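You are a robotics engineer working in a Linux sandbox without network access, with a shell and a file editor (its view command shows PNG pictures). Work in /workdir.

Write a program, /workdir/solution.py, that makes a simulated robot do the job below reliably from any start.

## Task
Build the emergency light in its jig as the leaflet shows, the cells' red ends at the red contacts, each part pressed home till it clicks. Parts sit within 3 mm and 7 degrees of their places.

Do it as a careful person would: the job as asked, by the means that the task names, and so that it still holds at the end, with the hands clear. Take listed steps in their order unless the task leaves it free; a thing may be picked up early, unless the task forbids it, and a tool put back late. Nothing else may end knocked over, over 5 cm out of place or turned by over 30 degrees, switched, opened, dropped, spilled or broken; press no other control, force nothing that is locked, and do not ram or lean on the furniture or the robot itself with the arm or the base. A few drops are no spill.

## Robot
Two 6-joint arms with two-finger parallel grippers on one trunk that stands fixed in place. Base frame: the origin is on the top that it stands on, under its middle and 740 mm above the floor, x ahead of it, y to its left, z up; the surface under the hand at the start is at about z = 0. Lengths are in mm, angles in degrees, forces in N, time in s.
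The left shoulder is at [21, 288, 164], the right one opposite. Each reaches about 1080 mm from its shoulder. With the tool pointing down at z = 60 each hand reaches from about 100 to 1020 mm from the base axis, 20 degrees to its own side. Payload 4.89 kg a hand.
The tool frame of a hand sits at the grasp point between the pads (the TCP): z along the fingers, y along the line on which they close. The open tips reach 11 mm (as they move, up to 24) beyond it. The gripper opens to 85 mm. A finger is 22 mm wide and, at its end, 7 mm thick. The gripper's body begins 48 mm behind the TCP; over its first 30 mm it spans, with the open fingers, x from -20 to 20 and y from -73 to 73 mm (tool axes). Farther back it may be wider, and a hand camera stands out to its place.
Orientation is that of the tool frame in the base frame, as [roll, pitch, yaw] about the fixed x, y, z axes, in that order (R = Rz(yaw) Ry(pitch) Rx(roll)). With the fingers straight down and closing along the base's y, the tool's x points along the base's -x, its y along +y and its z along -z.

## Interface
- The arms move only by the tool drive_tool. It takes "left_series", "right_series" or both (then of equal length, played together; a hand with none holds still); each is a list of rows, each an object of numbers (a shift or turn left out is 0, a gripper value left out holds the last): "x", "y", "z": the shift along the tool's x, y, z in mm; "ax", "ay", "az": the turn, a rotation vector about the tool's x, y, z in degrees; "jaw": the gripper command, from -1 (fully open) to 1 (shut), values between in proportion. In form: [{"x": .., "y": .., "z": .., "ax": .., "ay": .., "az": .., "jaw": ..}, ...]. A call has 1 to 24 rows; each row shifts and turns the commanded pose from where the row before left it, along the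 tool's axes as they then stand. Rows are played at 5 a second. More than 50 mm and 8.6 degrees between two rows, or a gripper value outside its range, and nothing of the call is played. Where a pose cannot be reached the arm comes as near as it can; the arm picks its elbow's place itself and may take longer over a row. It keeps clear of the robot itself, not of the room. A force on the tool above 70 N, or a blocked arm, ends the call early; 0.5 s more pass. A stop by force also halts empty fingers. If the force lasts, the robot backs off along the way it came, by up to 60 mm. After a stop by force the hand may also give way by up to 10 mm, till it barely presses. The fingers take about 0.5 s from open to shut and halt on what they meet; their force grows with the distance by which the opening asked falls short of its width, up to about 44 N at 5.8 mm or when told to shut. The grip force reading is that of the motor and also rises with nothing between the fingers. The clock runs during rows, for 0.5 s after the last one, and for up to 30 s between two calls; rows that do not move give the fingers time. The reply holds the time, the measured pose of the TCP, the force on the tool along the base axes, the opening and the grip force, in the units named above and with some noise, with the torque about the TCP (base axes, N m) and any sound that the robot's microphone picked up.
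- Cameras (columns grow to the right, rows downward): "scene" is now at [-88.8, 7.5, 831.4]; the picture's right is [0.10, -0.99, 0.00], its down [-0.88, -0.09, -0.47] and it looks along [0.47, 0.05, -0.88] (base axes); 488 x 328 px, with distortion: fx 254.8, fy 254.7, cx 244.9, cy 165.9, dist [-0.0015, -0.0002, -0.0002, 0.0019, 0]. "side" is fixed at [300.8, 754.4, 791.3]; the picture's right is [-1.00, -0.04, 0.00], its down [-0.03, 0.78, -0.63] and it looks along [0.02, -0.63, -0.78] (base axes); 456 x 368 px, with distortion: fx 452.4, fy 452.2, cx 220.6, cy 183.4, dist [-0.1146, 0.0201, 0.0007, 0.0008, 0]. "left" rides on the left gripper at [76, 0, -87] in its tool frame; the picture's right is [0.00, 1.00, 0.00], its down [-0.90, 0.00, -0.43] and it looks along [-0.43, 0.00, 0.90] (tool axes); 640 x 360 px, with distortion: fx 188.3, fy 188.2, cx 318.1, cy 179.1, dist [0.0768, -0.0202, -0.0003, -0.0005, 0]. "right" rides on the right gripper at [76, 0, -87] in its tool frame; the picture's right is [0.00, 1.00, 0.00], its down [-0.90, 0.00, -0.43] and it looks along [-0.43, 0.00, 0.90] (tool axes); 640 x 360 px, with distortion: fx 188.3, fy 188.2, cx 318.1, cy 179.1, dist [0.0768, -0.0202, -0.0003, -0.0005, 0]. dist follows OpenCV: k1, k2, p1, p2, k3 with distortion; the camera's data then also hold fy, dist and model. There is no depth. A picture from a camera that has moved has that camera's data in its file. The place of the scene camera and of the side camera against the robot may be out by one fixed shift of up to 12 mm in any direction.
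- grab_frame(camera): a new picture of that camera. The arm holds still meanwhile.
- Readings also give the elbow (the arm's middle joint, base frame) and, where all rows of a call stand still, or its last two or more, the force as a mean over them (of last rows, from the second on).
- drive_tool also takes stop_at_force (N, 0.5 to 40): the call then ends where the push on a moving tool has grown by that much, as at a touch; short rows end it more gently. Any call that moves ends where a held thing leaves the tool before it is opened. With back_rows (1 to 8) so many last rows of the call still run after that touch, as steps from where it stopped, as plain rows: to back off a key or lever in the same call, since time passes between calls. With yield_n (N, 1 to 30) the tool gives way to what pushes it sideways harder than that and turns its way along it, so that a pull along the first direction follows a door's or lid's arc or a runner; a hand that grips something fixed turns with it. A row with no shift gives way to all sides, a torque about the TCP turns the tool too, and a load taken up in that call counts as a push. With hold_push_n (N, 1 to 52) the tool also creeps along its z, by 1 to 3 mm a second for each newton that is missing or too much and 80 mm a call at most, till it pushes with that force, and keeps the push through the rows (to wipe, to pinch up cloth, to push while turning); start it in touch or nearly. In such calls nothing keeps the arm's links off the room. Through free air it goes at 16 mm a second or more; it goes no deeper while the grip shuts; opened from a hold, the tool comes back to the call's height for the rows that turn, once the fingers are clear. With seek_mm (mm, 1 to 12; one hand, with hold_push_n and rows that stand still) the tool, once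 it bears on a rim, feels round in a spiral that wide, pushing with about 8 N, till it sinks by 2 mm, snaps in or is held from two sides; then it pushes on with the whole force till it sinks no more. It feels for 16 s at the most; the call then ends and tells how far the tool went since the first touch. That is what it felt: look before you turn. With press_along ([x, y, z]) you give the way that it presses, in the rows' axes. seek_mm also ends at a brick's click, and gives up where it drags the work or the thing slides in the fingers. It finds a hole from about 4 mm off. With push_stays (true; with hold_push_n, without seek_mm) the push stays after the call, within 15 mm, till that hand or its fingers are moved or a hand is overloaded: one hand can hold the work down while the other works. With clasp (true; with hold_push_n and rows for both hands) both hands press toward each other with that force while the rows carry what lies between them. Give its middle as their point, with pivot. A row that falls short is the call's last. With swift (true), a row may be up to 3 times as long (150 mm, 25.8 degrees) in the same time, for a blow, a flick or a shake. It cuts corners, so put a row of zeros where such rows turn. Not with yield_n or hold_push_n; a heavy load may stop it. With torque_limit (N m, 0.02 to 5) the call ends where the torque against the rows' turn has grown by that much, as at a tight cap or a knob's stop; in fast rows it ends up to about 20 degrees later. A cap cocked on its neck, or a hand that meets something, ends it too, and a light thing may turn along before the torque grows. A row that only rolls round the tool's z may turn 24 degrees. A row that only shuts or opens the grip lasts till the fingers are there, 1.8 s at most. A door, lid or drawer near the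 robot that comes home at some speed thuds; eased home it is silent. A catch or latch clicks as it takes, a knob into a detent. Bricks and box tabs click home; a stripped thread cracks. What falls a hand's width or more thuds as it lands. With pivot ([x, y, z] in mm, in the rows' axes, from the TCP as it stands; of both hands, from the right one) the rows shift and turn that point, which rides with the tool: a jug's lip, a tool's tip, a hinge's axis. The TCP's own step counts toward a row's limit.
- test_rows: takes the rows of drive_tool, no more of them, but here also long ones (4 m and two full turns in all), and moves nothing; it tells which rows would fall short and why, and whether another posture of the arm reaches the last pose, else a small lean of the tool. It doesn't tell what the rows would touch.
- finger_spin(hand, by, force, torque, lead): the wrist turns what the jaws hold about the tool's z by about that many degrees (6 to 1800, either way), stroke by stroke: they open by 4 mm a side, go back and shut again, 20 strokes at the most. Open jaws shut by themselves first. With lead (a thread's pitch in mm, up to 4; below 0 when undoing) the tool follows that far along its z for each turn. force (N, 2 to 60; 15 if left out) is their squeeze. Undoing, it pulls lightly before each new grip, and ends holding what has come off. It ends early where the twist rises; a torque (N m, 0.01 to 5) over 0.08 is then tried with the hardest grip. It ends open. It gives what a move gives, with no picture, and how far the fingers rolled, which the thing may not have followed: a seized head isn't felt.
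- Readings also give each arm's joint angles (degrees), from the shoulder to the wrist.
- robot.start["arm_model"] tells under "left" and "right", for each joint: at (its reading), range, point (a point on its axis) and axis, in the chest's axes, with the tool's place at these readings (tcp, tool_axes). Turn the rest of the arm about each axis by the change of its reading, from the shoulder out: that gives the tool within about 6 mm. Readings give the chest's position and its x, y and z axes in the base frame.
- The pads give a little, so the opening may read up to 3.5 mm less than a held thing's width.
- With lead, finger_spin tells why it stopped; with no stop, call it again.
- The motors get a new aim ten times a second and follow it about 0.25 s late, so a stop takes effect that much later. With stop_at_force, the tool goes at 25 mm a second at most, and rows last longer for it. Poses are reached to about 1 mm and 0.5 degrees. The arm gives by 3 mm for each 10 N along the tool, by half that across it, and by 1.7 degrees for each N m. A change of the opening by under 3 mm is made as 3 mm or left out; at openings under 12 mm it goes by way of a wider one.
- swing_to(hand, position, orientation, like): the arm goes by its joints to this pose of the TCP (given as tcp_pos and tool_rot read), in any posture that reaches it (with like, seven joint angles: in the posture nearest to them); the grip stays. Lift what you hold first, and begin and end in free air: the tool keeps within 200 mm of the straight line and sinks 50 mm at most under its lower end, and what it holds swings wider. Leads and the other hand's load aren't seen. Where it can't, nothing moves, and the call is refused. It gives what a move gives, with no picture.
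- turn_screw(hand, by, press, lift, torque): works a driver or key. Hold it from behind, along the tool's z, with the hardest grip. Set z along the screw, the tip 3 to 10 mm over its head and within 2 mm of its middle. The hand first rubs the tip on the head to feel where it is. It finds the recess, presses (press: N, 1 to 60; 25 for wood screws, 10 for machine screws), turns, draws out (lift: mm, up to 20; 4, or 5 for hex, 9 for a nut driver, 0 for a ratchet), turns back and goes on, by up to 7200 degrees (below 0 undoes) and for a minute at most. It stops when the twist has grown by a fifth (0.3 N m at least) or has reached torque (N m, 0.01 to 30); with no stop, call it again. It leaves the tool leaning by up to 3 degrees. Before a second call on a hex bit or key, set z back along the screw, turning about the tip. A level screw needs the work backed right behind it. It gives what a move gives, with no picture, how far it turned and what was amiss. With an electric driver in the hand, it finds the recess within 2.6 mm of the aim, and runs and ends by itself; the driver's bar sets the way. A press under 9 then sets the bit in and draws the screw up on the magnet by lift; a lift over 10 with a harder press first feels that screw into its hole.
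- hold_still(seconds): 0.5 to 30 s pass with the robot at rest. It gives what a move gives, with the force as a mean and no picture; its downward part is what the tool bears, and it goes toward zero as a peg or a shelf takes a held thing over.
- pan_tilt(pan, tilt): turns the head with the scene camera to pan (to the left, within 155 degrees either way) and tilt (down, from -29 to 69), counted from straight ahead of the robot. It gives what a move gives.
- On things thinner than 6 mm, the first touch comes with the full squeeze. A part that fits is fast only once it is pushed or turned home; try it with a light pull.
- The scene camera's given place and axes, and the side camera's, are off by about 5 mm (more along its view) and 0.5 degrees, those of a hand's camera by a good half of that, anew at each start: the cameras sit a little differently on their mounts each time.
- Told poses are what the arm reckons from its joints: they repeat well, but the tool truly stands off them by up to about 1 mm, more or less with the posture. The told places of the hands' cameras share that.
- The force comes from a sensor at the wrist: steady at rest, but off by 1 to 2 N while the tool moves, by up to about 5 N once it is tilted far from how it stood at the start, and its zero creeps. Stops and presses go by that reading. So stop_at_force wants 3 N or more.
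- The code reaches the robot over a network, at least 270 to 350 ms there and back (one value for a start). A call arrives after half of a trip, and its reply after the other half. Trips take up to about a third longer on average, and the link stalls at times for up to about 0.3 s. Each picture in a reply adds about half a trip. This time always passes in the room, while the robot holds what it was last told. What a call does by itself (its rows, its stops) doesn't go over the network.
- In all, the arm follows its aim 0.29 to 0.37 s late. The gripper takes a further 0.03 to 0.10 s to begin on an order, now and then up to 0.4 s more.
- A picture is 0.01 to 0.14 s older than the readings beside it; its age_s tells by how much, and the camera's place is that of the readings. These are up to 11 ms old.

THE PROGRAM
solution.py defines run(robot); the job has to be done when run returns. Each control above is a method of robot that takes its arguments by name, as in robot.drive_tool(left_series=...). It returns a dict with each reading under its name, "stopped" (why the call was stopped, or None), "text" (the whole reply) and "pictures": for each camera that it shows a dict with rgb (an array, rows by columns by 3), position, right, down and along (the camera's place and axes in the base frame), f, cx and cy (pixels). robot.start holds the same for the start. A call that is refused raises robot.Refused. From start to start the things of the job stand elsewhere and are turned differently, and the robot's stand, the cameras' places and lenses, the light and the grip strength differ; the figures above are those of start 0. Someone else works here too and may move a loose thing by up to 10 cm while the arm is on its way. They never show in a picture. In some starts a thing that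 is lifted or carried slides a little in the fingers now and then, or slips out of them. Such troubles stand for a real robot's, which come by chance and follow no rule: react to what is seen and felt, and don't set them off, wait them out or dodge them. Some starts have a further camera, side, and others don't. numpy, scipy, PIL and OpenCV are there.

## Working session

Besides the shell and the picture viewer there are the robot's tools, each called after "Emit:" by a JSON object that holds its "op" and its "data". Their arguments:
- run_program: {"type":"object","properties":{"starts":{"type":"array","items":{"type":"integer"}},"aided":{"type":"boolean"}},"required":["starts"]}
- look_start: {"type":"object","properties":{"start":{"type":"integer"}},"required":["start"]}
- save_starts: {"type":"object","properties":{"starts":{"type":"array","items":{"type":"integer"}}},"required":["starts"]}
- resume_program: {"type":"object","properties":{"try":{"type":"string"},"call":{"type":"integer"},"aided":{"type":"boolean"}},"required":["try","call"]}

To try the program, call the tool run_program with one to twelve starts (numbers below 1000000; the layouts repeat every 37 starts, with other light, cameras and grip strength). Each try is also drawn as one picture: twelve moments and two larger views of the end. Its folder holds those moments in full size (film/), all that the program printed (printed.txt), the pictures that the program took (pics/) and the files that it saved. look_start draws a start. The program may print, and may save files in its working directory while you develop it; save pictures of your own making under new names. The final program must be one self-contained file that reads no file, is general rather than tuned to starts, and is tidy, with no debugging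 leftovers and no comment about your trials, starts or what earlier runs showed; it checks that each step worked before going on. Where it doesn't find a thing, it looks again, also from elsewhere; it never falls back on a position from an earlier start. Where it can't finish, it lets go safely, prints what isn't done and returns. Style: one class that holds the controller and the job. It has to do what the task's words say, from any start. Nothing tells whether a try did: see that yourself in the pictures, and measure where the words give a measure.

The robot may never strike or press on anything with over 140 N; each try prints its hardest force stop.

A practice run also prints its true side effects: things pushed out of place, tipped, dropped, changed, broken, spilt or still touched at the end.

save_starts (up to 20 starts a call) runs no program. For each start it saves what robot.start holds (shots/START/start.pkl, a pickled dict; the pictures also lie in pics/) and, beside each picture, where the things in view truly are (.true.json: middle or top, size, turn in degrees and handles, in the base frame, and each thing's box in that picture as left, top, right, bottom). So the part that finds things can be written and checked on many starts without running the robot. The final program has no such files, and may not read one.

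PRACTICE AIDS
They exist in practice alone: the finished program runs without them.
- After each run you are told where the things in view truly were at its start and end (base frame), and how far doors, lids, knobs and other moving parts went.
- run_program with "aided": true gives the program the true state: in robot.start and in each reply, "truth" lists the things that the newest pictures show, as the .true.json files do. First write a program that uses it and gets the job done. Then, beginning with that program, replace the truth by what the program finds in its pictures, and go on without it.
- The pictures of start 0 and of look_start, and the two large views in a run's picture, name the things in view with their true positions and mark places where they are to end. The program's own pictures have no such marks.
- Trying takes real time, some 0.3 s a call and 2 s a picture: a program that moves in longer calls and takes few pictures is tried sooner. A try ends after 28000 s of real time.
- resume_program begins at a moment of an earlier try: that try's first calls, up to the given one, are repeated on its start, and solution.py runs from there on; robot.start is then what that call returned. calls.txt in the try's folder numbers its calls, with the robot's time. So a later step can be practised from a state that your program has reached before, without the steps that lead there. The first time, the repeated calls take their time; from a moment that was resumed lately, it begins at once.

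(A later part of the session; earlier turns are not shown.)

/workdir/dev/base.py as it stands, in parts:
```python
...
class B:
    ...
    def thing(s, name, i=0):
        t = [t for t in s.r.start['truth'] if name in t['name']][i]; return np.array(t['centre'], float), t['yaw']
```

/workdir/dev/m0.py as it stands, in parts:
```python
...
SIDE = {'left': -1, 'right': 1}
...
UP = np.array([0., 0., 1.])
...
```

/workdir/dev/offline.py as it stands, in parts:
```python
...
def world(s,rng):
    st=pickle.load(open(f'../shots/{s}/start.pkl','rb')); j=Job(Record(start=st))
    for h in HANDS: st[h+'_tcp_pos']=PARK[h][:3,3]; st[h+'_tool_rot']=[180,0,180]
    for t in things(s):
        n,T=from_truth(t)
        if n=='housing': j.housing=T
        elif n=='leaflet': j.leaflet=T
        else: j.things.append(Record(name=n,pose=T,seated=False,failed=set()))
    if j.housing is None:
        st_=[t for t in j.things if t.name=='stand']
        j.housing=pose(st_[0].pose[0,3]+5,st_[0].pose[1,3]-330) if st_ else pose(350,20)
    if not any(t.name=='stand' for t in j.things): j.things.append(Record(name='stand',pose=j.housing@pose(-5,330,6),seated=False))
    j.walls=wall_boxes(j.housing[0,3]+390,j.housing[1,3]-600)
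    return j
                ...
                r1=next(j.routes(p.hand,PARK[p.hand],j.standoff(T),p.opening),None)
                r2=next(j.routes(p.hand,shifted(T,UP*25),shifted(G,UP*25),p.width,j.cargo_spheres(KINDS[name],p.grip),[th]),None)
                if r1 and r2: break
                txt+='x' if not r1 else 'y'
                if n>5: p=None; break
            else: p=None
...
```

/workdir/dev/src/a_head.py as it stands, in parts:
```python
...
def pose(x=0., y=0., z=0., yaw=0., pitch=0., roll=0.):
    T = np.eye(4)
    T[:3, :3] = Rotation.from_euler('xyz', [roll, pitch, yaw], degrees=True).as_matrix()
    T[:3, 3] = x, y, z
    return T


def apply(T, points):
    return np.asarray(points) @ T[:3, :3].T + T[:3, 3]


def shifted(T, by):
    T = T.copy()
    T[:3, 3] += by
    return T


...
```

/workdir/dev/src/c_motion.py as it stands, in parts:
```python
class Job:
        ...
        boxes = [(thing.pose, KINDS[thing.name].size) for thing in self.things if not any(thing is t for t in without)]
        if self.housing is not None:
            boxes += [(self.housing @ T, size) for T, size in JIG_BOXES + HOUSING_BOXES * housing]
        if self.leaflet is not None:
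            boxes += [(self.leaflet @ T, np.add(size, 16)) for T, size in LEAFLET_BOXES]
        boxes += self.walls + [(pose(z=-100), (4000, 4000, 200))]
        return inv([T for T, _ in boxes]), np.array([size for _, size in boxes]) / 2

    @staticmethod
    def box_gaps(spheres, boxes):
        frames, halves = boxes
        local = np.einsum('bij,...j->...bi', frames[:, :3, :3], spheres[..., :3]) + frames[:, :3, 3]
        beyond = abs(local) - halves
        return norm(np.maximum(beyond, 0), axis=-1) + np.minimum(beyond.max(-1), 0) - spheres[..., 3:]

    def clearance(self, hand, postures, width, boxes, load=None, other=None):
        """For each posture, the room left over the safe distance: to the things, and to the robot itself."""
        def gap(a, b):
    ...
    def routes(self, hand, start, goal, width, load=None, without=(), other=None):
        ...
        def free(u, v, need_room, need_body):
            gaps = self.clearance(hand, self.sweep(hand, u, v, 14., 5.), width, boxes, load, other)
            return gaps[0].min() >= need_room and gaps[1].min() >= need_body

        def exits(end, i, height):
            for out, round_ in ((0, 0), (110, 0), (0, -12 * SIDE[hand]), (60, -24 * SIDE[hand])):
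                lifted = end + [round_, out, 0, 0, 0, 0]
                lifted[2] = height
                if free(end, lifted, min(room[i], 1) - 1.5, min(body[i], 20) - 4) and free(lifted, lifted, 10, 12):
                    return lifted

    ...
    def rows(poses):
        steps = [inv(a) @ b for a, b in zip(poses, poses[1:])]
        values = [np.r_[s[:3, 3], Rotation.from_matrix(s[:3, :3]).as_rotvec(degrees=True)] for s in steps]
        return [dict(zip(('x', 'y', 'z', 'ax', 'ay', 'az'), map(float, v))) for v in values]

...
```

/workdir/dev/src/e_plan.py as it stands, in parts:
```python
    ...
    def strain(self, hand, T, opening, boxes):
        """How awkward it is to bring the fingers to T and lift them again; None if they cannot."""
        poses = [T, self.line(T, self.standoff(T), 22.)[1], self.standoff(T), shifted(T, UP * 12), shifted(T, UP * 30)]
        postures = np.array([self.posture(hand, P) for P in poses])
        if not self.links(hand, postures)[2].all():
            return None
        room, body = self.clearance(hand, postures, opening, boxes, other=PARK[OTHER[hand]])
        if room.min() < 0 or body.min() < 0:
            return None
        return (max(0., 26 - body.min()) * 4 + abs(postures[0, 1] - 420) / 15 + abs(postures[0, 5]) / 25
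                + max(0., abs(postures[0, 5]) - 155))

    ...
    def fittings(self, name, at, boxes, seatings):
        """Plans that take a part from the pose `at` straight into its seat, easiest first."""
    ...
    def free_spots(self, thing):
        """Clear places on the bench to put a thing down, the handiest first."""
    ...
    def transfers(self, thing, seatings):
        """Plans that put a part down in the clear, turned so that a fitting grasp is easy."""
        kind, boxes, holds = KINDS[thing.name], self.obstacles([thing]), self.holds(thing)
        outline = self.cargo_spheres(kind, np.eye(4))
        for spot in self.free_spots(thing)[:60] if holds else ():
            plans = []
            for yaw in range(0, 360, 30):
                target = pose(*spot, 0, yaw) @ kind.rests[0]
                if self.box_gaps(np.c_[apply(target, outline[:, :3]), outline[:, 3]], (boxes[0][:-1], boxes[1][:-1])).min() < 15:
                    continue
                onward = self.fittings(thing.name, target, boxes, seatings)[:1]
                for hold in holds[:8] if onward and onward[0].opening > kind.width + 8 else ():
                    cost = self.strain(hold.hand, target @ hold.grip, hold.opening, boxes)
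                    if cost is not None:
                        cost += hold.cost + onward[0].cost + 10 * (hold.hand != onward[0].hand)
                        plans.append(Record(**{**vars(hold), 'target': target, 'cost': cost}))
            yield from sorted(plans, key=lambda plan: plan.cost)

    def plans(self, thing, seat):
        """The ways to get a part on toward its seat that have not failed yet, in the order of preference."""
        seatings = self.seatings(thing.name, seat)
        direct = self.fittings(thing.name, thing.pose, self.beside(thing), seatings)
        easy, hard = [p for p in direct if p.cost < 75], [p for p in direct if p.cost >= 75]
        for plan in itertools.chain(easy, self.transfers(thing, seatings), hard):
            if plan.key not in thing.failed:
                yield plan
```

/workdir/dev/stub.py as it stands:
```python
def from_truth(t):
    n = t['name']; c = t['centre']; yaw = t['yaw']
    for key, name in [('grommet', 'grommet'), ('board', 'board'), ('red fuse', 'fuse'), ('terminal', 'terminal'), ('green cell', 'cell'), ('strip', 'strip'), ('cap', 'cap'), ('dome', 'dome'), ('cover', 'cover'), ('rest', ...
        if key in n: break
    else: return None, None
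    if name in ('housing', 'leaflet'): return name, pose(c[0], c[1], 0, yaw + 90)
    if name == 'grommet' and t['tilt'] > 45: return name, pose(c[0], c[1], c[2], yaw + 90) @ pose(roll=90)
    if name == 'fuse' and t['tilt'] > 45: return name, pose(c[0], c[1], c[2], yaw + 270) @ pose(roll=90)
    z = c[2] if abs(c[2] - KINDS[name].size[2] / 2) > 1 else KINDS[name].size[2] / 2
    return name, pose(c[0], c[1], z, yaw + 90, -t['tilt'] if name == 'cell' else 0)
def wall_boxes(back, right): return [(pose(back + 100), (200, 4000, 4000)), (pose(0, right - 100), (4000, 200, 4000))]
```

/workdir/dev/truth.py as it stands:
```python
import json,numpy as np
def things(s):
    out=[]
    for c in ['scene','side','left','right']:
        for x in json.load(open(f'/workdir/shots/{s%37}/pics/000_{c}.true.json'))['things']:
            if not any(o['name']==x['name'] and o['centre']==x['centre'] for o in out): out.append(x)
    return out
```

```bash
cd /workdir/dev; python - <<'E'
s=open('src/c_motion.py').read()
old=s[s.index("        def exits(end, i, height):"):s.index("    @staticmethod\n    def rows(")]
new='''        def lifted(i, height):
            end = (a, b)[i]
            for out, aside in ((0, 0), (110, 0), (0, -12), (60, -24)):
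                corner = end + [aside * SIDE[hand], out, max(0., height - end[2]), 0, 0, 0]
                if free(corner, corner, 10, min(body[i], 20) - 4) and free(end, corner, min(room[i], 1) - 1.5, min(body[i], 20) - 4):
                    return corner

        for height in min(a[2], b[2]) + np.array([0, 18, 36, 60, 100, 160, 240, 330]):
            u, v = lifted(0, height), lifted(1, height)
            if u is None or v is None or height > 520:
                continue
            need_body = min(24, self.clearance(hand, [u, v], width, boxes, load, other)[1].min() - 4)
            top, middle = max(u[2], v[2]), (u + v) / 2
            for vias in ([], [np.r_[middle[0], 430, middle[2:]]], [np.r_[u[:3], v[3:]]], [np.r_[v[:3], u[3:]]],
                         [np.r_[u[0], 430, u[2:]], np.r_[v[0], 430, v[2:]]],
                         [np.r_[20 * SIDE[hand], 430, top, 0, 0, end[5]] for end in (u, v)]):
                corners = [u, *vias, v]
                if all(free(p, q, 9, need_body) for p, q in zip(corners, corners[1:])):
                    yield [a, *corners, b]
                    break

'''
s=s.replace(old,new); open('src/c_motion.py','w').write(s)
s=open('offline.py').read()
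s=s.replace("shifted(G,UP*25),p.width","shifted(G,UP*(38 if name=='cover' and p.final else 25)),p.width")
s=s.replace("if st_ else pose(350,20)","if st_ else pose(300,70)")
open('offline.py','w').write(s)
E
export OMP_NUM_THREADS=1; timeout 500 python offline.py $(seq 0 2 36) > o1.txt & timeout 500 python offline.py $(seq 1 2 35) > o2.txt; wait; sort -n o1.txt o2.txt | grep -E "FAIL|:x|>x|:y|>y|[lr][5-9][0-9]|[lr]1[0-9][0-9]"
```

```text
0 grom:l33(t38)>l12 grom:l38(t38)>l14 boar:l8 fuse:l34(t20)>l18 term:l13 cell:r8 cell:r21 cell:r5 stri:l9 cap:l11 dome:r19 dome:xxxxxxxFAIL[ 244. -364.] cove:l17 15s
1 grom:l25 grom:l11 boar:r50 fuse:l32(t0)>l9 term:l5 cell:l37 cell:r12 cell:r9 stri:r10 cap:- dome:l12 dome:r6 cove:r17 4s
2 grom:l18(t0)>l8 grom:l45(t55)>l12 boar:l9 fuse:l23(t0)>l15 term:l28 cell:r19 cell:r17 cell:r11 stri:l14 cap:l15 dome:l20(t20)>l4 dome:l64 cove:l12 9s
5 grom:l36(t38)>l12 grom:l9 boar:l12 fuse:l24(t0)>l14 term:l45(t55)>l22 cell:r10 cell:r18 cell:l33 stri:l9 cap:- dome:r13 dome:r69(t55)>l37 cove:l15 11s
6 grom:l23(t20)>l11 grom:l100 boar:l32(t20)>l10 fuse:l22 term:l16 cell:r10 cell:r6 cell:xr33(t20)>r14 stri:r9 cap:r41 dome:r41(t38)>l13 dome:r73 cove:r13 11s
8 grom:l56(t38)>l25 grom:l8 boar:l14 fuse:l40(t20)>l11 term:l13 cell:r13 cell:r9 cell:xr44(t38)>r15 stri:l14 cap:r10 dome:l5 dome:r5 cove:l13 7s
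9 grom:l11(t0)>l8 grom:l28(t38)>l6 boar:l5 fuse:l15 term:l12 cell:r14 cell:r17 cell:r14 stri:l8 cap:r21 dome:l34(t38)>l7 dome:l71 cove:l13 9s
10 grom:l48(t38)>l7 grom:l11 boar:r43 fuse:l15 term:l40(t38)>l21 cell:r17 cell:r13 cell:r109(t20)>r104(t20)>r104(t20)> stri:l7 cap:l15 dome:l26(t38)>l7 dome:l17 cove:l11 13s
11 grom:l22(t0)>l13 grom:l11 boar:l43 fuse:l45(t38)>l22 term:l75(t55)>l23 cell:r15 cell:r11 cell:r5 stri:l34(t-38)>l15 cap:r11 dome:r16 dome:r39(t38)>r16 cove:l15 11s
12 grom:l27(t0)>l17 grom:l33(t20)>l15 boar:l25 fuse:l7 term:l37(t38)>l15 cell:r8 cell:r13 cell:r19 stri:r9 cap:- dome:r38(t38)>r16 dome:xxxxxxxFAIL[ 254. -376.] cove:r13 15s
14 grom:l11 grom:l17(t0)>l9 boar:l59(t55)>l36 fuse:l15 term:l6 cell:r11 cell:r10 cell:r8 stri:l9 cap:- dome:l9 dome:l35 cove:l17 7s
16 grom:l30(t0)>l13 grom:l13 boar:l35(t38)>l17 fuse:l43(t38)>l20 term:l13 cell:r9 cell:r9 cell:r17 stri:l12 cap:r16 dome:l26 dome:xxxxxxxFAIL[ 246. -378.] cove:l17 14s
17 grom:l18(t0)>l12 grom:r36 boar:r54 fuse:l18(t0)>l15 term:l14 cell:r12 cell:r6 cell:r17 stri:l13 cap:- dome:l18 dome:r69(t55)>l35 cove:l17 8s
18 grom:l19(t0)>l11 grom:l29(t38)>l8 boar:l11 fuse:l49(t38)>l12 term:l16 cell:r13 cell:r9 cell:r17 stri:l11 cap:- dome:r44(t38)>l16 dome:xxxxl40 cove:l17 13s
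19 grom:l48(t38)>l14 grommet:- boar:l13 fuse:l27(t20)>l12 term:l12 cell:r13 cell:r18 cell:r5 stri:l13 cap:r16 dome:l12 dome:r104(t38)>l92(t-38)>l92(t-38)> cove:l10 17s
20 grom:xl23(t0)>l16 grom:xl34(t38)>l12 boar:l11 fuse:r21 term:l32(t38)>l13 cell:r19 cell:l37 cell:r14 stri:r9 cap:r6 dome:r65(t55)>l30 dome:xxxxxxxFAIL[ 252. -381.] cove:r15 21s
21 grom:l32(t38)>l16 grom:l15 boar:l43(t38)>l21 fuse:l9 term:l7 cell:r7 cell:l41 cell:r11 stri:r8 cap:xxr35(t38)>r12 dome:r20 dome:r35(t38)>r14 cove:r16 14s
22 grom:l22(t0)>l13 grom:l14 boar:l14 fuse:l17(t0)>l10 term:l51(t38)>l28 cell:r13 cell:l19 cell:r54(t38)>l17 stri:l16 cap:r12 dome:l25 dome:l45(t-38)>l19 cove:l12 12s
23 grom:l29(t38)>l14 grom:l17 boar:l38(t38)>l16 fuse:l29(t0)>l15 term:l13 cell:r19 cell:l41 cell:xl52 stri:l15 cap:r8 dome:l20(t-20)>l2 dome:r6 cove:l16 11s
24 grom:l14 grom:l22(t0)>l14 boar:l17 fuse:l34 term:r35 cell:r14 cell:r10 cell:xr47(t38)>r23 stri:r7 cap:- dome:r36(t38)>r18 dome:r39(t38)>r15 cove:r17 13s
25 grom:l12 grom:l26(t0)>l12 boar:l36 fuse:l128(t55)>l17 term:l9 cell:r18 cell:r67(t55)>r38 cell:l39 stri:l14 cap:- dome:r15 dome:r5 cove:r19 6s
27 grom:l38(t38)>r10 grom:r13 boar:r11 fuse:xl32(t55)>l11 term:l8 cell:r6 cell:r14 cell:r16 stri:r13 cap:- dome:xxxxxxxFAIL[ 273. -385.] dome:r37(t38)>r13 cove:r11 13s
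30 grom:l31(t38)>l11 grom:l72 boar:l16 fuse:l43(t38)>l10 term:l24 cell:r8 cell:r15 cell:r5 stri:l12 cap:- dome:l31(t38)>l8 dome:xxxxxxl33 cove:l10 16s
31 grom:l22(t0)>l13 grom:r9 boar:l16 fuse:l35(t-20)>l8 term:l42(t55)>l16 cell:r5 cell:r19 cell:r14 stri:r13 cap:- dome:r39(t38)>r19 dome:xxxxxxxFAIL[ 234. -369.] cove:r11 19s
32 grom:l23(t0)>l14 grom:l34(t38)>l9 boar:l7 fuse:l39(t0)>l12 term:l109(t55)>l32 cell:r8 cell:r12 cell:r8 stri:r13 cap:- dome:l12 dome:r22(t20)>r9 cove:l18 9s
33 grom:r29(t-20)>r14 grom:l34(t38)>l13 boar:l16 fuse:l33(t38)>l8 term:l35(t38)>l16 cell:r10 cell:r52(t55)>r20 cell:r17 stri:r9 cap:r5 dome:r15 dome:xxxxxxxFAIL[ 243. -403.] cove:r12 13s
34 grom:l36(t0)>l12 grom:l8 boar:l8 fuse:l45(t55)>l13 term:l55(t55)>l23 cell:r12 cell:r11 cell:r10 stri:r66(t38)>l31 cap:r19 dome:l4 dome:r6 cove:l17 8s
36 grom:l26(t38)>l11 grom:l22(t20)>l9 boar:l8 fuse:l35(t55)>l11 term:xxl52(t55)>l32 cell:r19 cell:r20 cell:r11 stri:l10 cap:l14 dome:r16 dome:xxxxxxxFAIL[ 252. -401.] cove:l17 15s
```

```bash
cd /workdir/dev; python - <<'E'
s=open('src/e_plan.py').read()
s=s.replace("""        return (max(0., 26 - body.min()) * 4 + abs(postures[0, 1] - 420) / 15 + abs(postures[0, 5]) / 25
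                + max(0., abs(postures[0, 5]) - 155))""","""        radius, roll = postures[0, 1], abs(postures[0, 5])
        return 4 * max(0., 26 - body.min()) + abs(radius - 420) / 15 + max(0., 240 - radius) + roll / 25 + max(0., roll - 155)""")
old=s[s.index("        for spot in self.free_spots(thing)[:60]"):s.index("    def plans(")]
new='''        for spot in self.free_spots(thing)[:120:2] if holds else ():
            plans = []
            for yaw in range(0, 360, 30):
                target = pose(*spot, 0, yaw) @ kind.rests[0]
                if self.box_gaps(np.c_[apply(target, outline[:, :3]), outline[:, 3]], (boxes[0][:-1], boxes[1][:-1])).min() < 15:
                    continue
                onward = self.fittings(thing.name, target, boxes, seatings)[:1]
                easy = onward and onward[0].cost < 36 and onward[0].opening > kind.width + 8
                for hold in [hold for hold in holds if hold.key not in thing.failed][:8] if easy else ():
                    cost = self.strain(hold.hand, target @ hold.grip, hold.opening, boxes)
                    if cost is not None and cost < 50:
                        cost += hold.cost + onward[0].cost + 10 * (hold.hand != onward[0].hand)
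                        plans.append(Record(**{**vars(hold), 'target': target, 'cost': cost}))
            yield from sorted(plans, key=lambda plan: plan.cost)

'''
s=s.replace(old,new).replace("p.cost < 75], [p for p in direct if p.cost >= 75]","p.cost < 60], [p for p in direct if p.cost >= 60]")
open('src/e_plan.py','w').write(s)
s=open('offline.py').read()
s=s.replace("                if n>5: p=None; break","                if not r1: th.failed.add(p.key)\n                if n>15: p=None; break")
open('offline.py','w').write(s)
E
export OMP_NUM_THREADS=1; timeout 500 python offline.py $(seq 0 2 36) > o1.txt & timeout 500 python offline.py $(seq 1 2 35) > o2.txt; wait; sort -n o1.txt o2.txt | grep -E "FAIL|:x|>x|:y|>y|[lr][6-9][0-9]|[lr]1[0-9][0-9]"
```

```text
0 grom:l33(t38)>l12 grom:l38(t38)>l14 boar:l8 fuse:l34(t20)>l18 term:l13 cell:r8 cell:r21 cell:r5 stri:l9 cap:l11 dome:r19 dome:xxxxxxxr35(t38)>r15 cove:l17 19s
3 grom:l26(t0)>l16 grom:r30 boar:l18 fuse:l20(t0)>l17 term:l10 cell:r8 cell:xr39 cell:r8 stri:l45(t20)>r14 cap:- dome:l9 dome:r28(t20)>r10 cove:r18 11s
6 grom:l23(t20)>l11 grom:l100 boar:l32(t20)>l10 fuse:l22 term:l16 cell:r10 cell:r6 cell:xr33(t20)>r14 stri:r9 cap:r41 dome:r41(t38)>l13 dome:r34(t38)>r15 cove:r13 14s
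8 grom:l56(t38)>l25 grom:l8 boar:l14 fuse:l37(t38)>l14 term:l13 cell:r13 cell:r9 cell:xr51(t38)>r22 stri:l14 cap:r10 dome:l5 dome:r5 cove:l13 8s
11 grom:l22(t0)>l13 grom:l11 boar:l32(t38)>l14 fuse:l45(t38)>l22 term:l64(t38)>l11 cell:r15 cell:r11 cell:r5 stri:l34(t-38)>l15 cap:r11 dome:r16 dome:r44(t38)>r22 cove:l15 13s
12 grom:l27(t0)>l17 grom:l33(t20)>l15 boar:l31 fuse:l7 term:l37(t38)>l15 cell:r8 cell:r13 cell:r33 stri:r9 cap:- dome:r38(t38)>r16 dome:xxxxxxxxr34(t38)>r15 cove:r13 22s
16 grom:l30(t0)>l13 grom:l13 boar:l42(t38)>l24 fuse:l43(t38)>l20 term:l13 cell:r9 cell:r9 cell:r17 stri:l12 cap:r16 dome:l26 dome:xxxxxxxxr45(t38)>r23 cove:l17 21s
17 grom:l18(t0)>l12 grom:r36 boar:r54 fuse:l18(t0)>l15 term:l14 cell:r12 cell:r6 cell:r29 stri:l13 cap:- dome:l18 dome:r69(t55)>l35 cove:l17 9s
18 grom:l19(t0)>l11 grom:l29(t38)>l8 boar:l11 fuse:l49(t55)>l12 term:l26 cell:r13 cell:r9 cell:r17 stri:l11 cap:- dome:r44(t38)>l16 dome:xxxxl40 cove:l17 15s
20 grom:xl23(t0)>l25(t0)>l25(t0)> grom:xl34(t38)>l25(t20)>l25(t20)> boar:l11 fuse:r21 term:l32(t38)>l13 cell:r19 cell:l37 cell:r14 stri:r9 cap:r6 dome:r65(t55)>l30 dome:xxxxxxxxr64(t55)>l38 cove:r15 31s
21 grom:l32(t38)>l16 grom:l15 boar:l55(t38)>l33 fuse:l9 term:l7 cell:r7 cell:l41 cell:r11 stri:r8 cap:xxr35(t38)>r12 dome:r20 dome:r35(t38)>r14 cove:r16 16s
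23 grom:l29(t38)>l14 grom:l17 boar:l39(t38)>l16 fuse:l29(t0)>l15 term:l13 cell:r19 cell:l41 cell:xl52 stri:l15 cap:r8 dome:l20(t-20)>l2 dome:r6 cove:l16 12s
24 grom:l14 grom:l22(t0)>l14 boar:l17 fuse:l49 term:r35 cell:r14 cell:r10 cell:xr52(t38)>r29 stri:r7 cap:- dome:r36(t38)>r18 dome:r39(t38)>r15 cove:r17 14s
25 grom:l12 grom:l26(t0)>l12 boar:xxl50(t38)>l32 fuse:l128(t55)>l17 term:l9 cell:r18 cell:r43(t55)>r15 cell:l39 stri:l14 cap:- dome:r15 dome:r5 cove:r19 11s
27 grom:l38(t38)>r10 grom:r13 boar:r11 fuse:xl32(t55)>r17 term:l8 cell:r6 cell:r14 cell:r16 stri:r13 cap:- dome:xxxxxxxxxxxxr35(t38)>r16 dome:r37(t38)>r13 cove:r11 22s
30 grom:l31(t38)>l11 grom:l85(t38)>l5 boar:l16 fuse:l43(t38)>l10 term:l37 cell:r8 cell:r15 cell:r5 stri:l12 cap:- dome:l31(t38)>l8 dome:xxxxxxl33 cove:l10 20s
31 grom:l22(t0)>l13 grom:r9 boar:l16 fuse:l35(t-20)>l8 term:l42(t55)>l16 cell:r5 cell:r29 cell:r14 stri:r13 cap:- dome:r51(t38)>r31 dome:xxxxxr36(t38)>r15 cove:r11 21s
32 grom:l23(t0)>l14 grom:l34(t38)>l9 boar:l7 fuse:l39(t0)>l12 term:l92(t55)>l15 cell:r8 cell:r12 cell:r8 stri:r13 cap:- dome:l12 dome:r22(t20)>r9 cove:l18 11s
33 grom:r29(t-20)>r14 grom:l34(t38)>l13 boar:l16 fuse:l33(t38)>l8 term:l35(t38)>l16 cell:r10 cell:r58(t55)>r26 cell:r17 stri:r9 cap:r5 dome:r15 dome:xxxxxxxr35(t38)>r15 cove:r12 18s
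34 grom:l36(t0)>l12 grom:l8 boar:l8 fuse:l45(t55)>l13 term:l47(t55)>l14 cell:r12 cell:r11 cell:r10 stri:r66(t38)>l31 cap:r19 dome:l4 dome:r6 cove:l17 10s
36 grom:l26(t38)>l11 grom:l22(t20)>l9 boar:l8 fuse:l35(t55)>l11 term:xxl26(t20)>l7 cell:r19 cell:r25 cell:r11 stri:l10 cap:l14 dome:r16 dome:xxxxxxxxxr36(t38)>r15 cove:l17 23s
```

```bash
cd /workdir/dev && ls -la . src && cat src/a_head.py src/b_kinds.py
```

```text
.:
total 92
drwxr-xr-x 3 agent agent 4096 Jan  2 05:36 .
drwxr-xr-x 7 agent agent 4096 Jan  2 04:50 ..
-rw-r--r-- 1 agent agent 4343 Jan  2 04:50 aid1.py
-rw-r--r-- 1 agent agent 4581 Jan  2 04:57 aid2.py
-rw-r--r-- 1 agent agent 3176 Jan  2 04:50 base.py
-rw-r--r-- 1 agent agent 1815 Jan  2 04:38 cam.py
-rw-r--r-- 1 agent agent 1258 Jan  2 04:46 kin.py
-rw-r--r-- 1 agent agent 1384 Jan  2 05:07 lay.py
-rw-r--r-- 1 agent agent 6929 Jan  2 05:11 m0.py
-rw-r--r-- 1 agent agent 3018 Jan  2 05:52 o1.txt
-rw-r--r-- 1 agent agent 2743 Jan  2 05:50 o2.txt
-rw-r--r-- 1 agent agent 2255 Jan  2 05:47 offline.py
drwxr-xr-x 2 agent agent 4096 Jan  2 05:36 src
-rw-r--r-- 1 agent agent 1006 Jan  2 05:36 stub.py
-rw-r--r-- 1 agent agent 5817 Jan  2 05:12 t0.py
-rw-r--r-- 1 agent agent 3173 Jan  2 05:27 t1.py
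-rw-r--r-- 1 agent agent 2490 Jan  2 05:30 t2.py
-rw-r--r-- 1 agent agent  609 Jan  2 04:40 tri.py
-rw-r--r-- 1 agent agent  306 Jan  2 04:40 truth.py

src:
total 36
drwxr-xr-x 2 agent agent  4096 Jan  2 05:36 .
drwxr-xr-x 3 agent agent  4096 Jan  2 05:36 ..
-rw-r--r-- 1 agent agent  2511 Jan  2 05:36 a_head.py
-rw-r--r-- 1 agent agent  2748 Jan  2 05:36 b_kinds.py
-rw-r--r-- 1 agent agent 11861 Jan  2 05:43 c_motion.py
-rw-r--r-- 1 agent agent  7634 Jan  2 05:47 e_plan.py
"""Builds the emergency light in its jig, following the leaflet.

The hand cameras find every thing by fitting a small solid model of it. Each part is then carried to
its seat by whichever hand can do so, if need be by way of a free spot on the bench, and is pressed
till it clicks. Lengths are in mm and angles in degrees; poses are 4 x 4 matrices in the base frame.
"""
import itertools
from types import SimpleNamespace as Record

import cv2
import numpy as np
from scipy.spatial.transform import Rotation

HANDS = ('left', 'right')
OTHER = {'left': 'right', 'right': 'left'}
SIDE = {'left': -1, 'right': 1}
UPPER_ARM, FOREARM, OFFSET, WRIST, FLANGE = 425., 392., 134., 100., 242.
UP = np.array([0., 0., 1.])
STILL = {'x': 0.}
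inv, norm = np.linalg.inv, np.linalg.norm


def pose(x=0., y=0., z=0., yaw=0., pitch=0., roll=0.):
    T = np.eye(4)
    T[:3, :3] = Rotation.from_euler('xyz', [roll, pitch, yaw], degrees=True).as_matrix()
    T[:3, 3] = x, y, z
    return T


def apply(T, points):
    return np.asarray(points) @ T[:3, :3].T + T[:3, 3]


def shifted(T, by):
    T = T.copy()
    T[:3, 3] += by
    return T


def tip_reach(width):
    """How far the fingertips stand beyond the TCP at this opening."""
    return 24 - 57.15 * (1 - np.sqrt(1 - (width / 114.3 - .087) ** 2))


def grasp(tips, yaw, width, tilt=0.):
    """The tool pose with the fingertips at a point. At yaw 0 they close along y; tilt raises the camera."""
    return pose(*tips, yaw, tilt) @ DOWN @ pose(z=-tip_reach(width))


def hand_spheres(width):
    """Spheres (x, y, z, radius) in the tool frame round fingers, linkage and camera, with their margins."""
    tip, half = tip_reach(width), width / 2
    finger = [(x, half + 3.5, tip - z, 4.7) for x in (-7.5, -3.75, 0, 3.75, 7.5) for z in (4.7, 8)]
    finger += [(x, half + 6.5, tip - z, 7.7) for x in (-5, 0, 5) for z in (14, 23, 32)]
    finger += [(x, half + y, tip - 47, 14) for x in (-8, 8) for y in (9, 21)]
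    finger += [(0, half / 2 + 42, -42, 18), (0, 52 + half / 5, -62, 19), (0, half / 2 + 12, -50, 22)]
    finger = np.array(finger)
    return np.vstack([finger, finger * [1, -1, 1, 1], [(82, 0, -99, 29), (55, 0, -100, 19)]])


DOWN = pose(pitch=180)
MAST = np.array([(0, 0, 10, 54), (0, 0, 45, 54), (0, 0, 80, 42), (52, 0, 108, 32), (22, 0, 108, 34), (-20, 0, 108, 36),
                 (-65, 0, 108, 36)] + [(.14 * (120 - z), 0, z, 30) for z in range(150, 860, 40)], float)
PARK = {'left': pose(420, 400, 430) @ DOWN, 'right': pose(400, -286, 430) @ DOWN}

# Each part is described as it sits in the housing, about the middle of its bounding box: x points away
# from the robot, y to the left, z up.
#   grip    the grasp that fits it: fingertips, closing direction, width and tilt
#   handle  middle and size of the block that the fingers may take
#   rests   how it can lie on the bench, the usual way first
#   turns   turns about z that leave it the same
#   mouth   the greatest height over its seat at which it can have entered its guides
#   caught  the height under which the guides hold it without the fingers
#   push    where the shut fingertips press it
def part(size, shapes, grip, rests, mouth, caught, handle=None, turns=(0, 180), push=None, clicks=True):
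    return Record(size=np.array(size, float), shapes=shapes, grip=grasp(*grip), width=grip[2], rests=rests, turns=turns,
                  handle=np.array(handle or ((0, 0, 0), size), float), mouth=mouth, caught=caught,
                  push=push or [(0, 0, size[2] / 2)], clicks=clicks)


ROUND = tuple(range(0, 360, 30))
KINDS = {
    'grommet': part((20, 12, 19), [], ((0, 4.2, 1.5), -90, 20, -33), [pose(z=6, roll=90)], 12, 11),
    'board': part((44, 50, 19), [], ((0, 0, -2.5), 0, 20), [pose(z=9.5)], 4.5, 3, ((0, 0, 2.75), (26, 20, 13.5))),
    'fuse': part((26, 12, 22), [], ((0, 4.2, 2), -90, 26, -33), [pose(z=6, roll=90)], 9.5, 4.5),
    'terminal': part((40, 16, 18), [], ((0, 0, -1), 0, 16), [pose(z=9)], 5, 3),
    'cell': part((50, 14, 14), [], ((0, 0, -5), 0, 14), [pose(z=7)], 8.5, 7, turns=(0,)),
    'strip': part((46, 290, 9), [], ((0, 0, -3), 90, 46), [pose(z=4.5)], 8, 1.5, push=[(0, 110, -2.5), (0, -110, -2.5)], clicks=False),
    'cap': part((13, 13, 13), [], ((0, 0, -2.5), 0, 13), [pose(z=6.5)], 5, 2.5, turns=ROUND),
    'dome': part((30, 30, 14), [], ((0, 0, -5.5), 0, 30), [pose(z=7)], 5, 3, turns=ROUND),
    'cover': part((74, 320, 34), [], ((0, 0, -4.5), 90, 56), [pose(z=17)], 6, 2.2, ((0, 0, 5.5), (56, 300, 23))),
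    'rest': Record(size=np.array([40., 124, 12])),
    'stand': Record(size=np.array([44., 36, 12])),
}
STEPS = [('grommet', (0, 158.75, 14.5)), ('grommet', (0, -158.75, 14.5)),
         ('board', (0, 22, 16.5)), ('fuse', (0, 72, 15.5)), ('terminal', (0, 106, 13)),
         ('cell', (0, -35, 15)), ('cell', (0, -67, 15)), ('cell', (0, -99, 15)),
         ('strip', (0, 0, 36.5)),
         ('cap', (0, 0, 40.5)), ('dome', (0, 70, 41)), ('dome', (0, -70, 41)),
         ('cover', (0, 0, 37))]
HOUSING_BOXES = [(pose(z=12), (74, 320, 24))] + [(pose(0, y, 20.5), (12, 12, 41)) for y in (-135, 135)]
JIG_BOXES = [(pose(x, y, 7.5), (28, 36, 15)) for x in (-37, 37) for y in (-160, 160)]
LEAFLET_BOXES = [(pose(24, 0, 115, pitch=-54), (330, 424, 60)), (pose(50, 0, 90), (96, 424, 180))]
```

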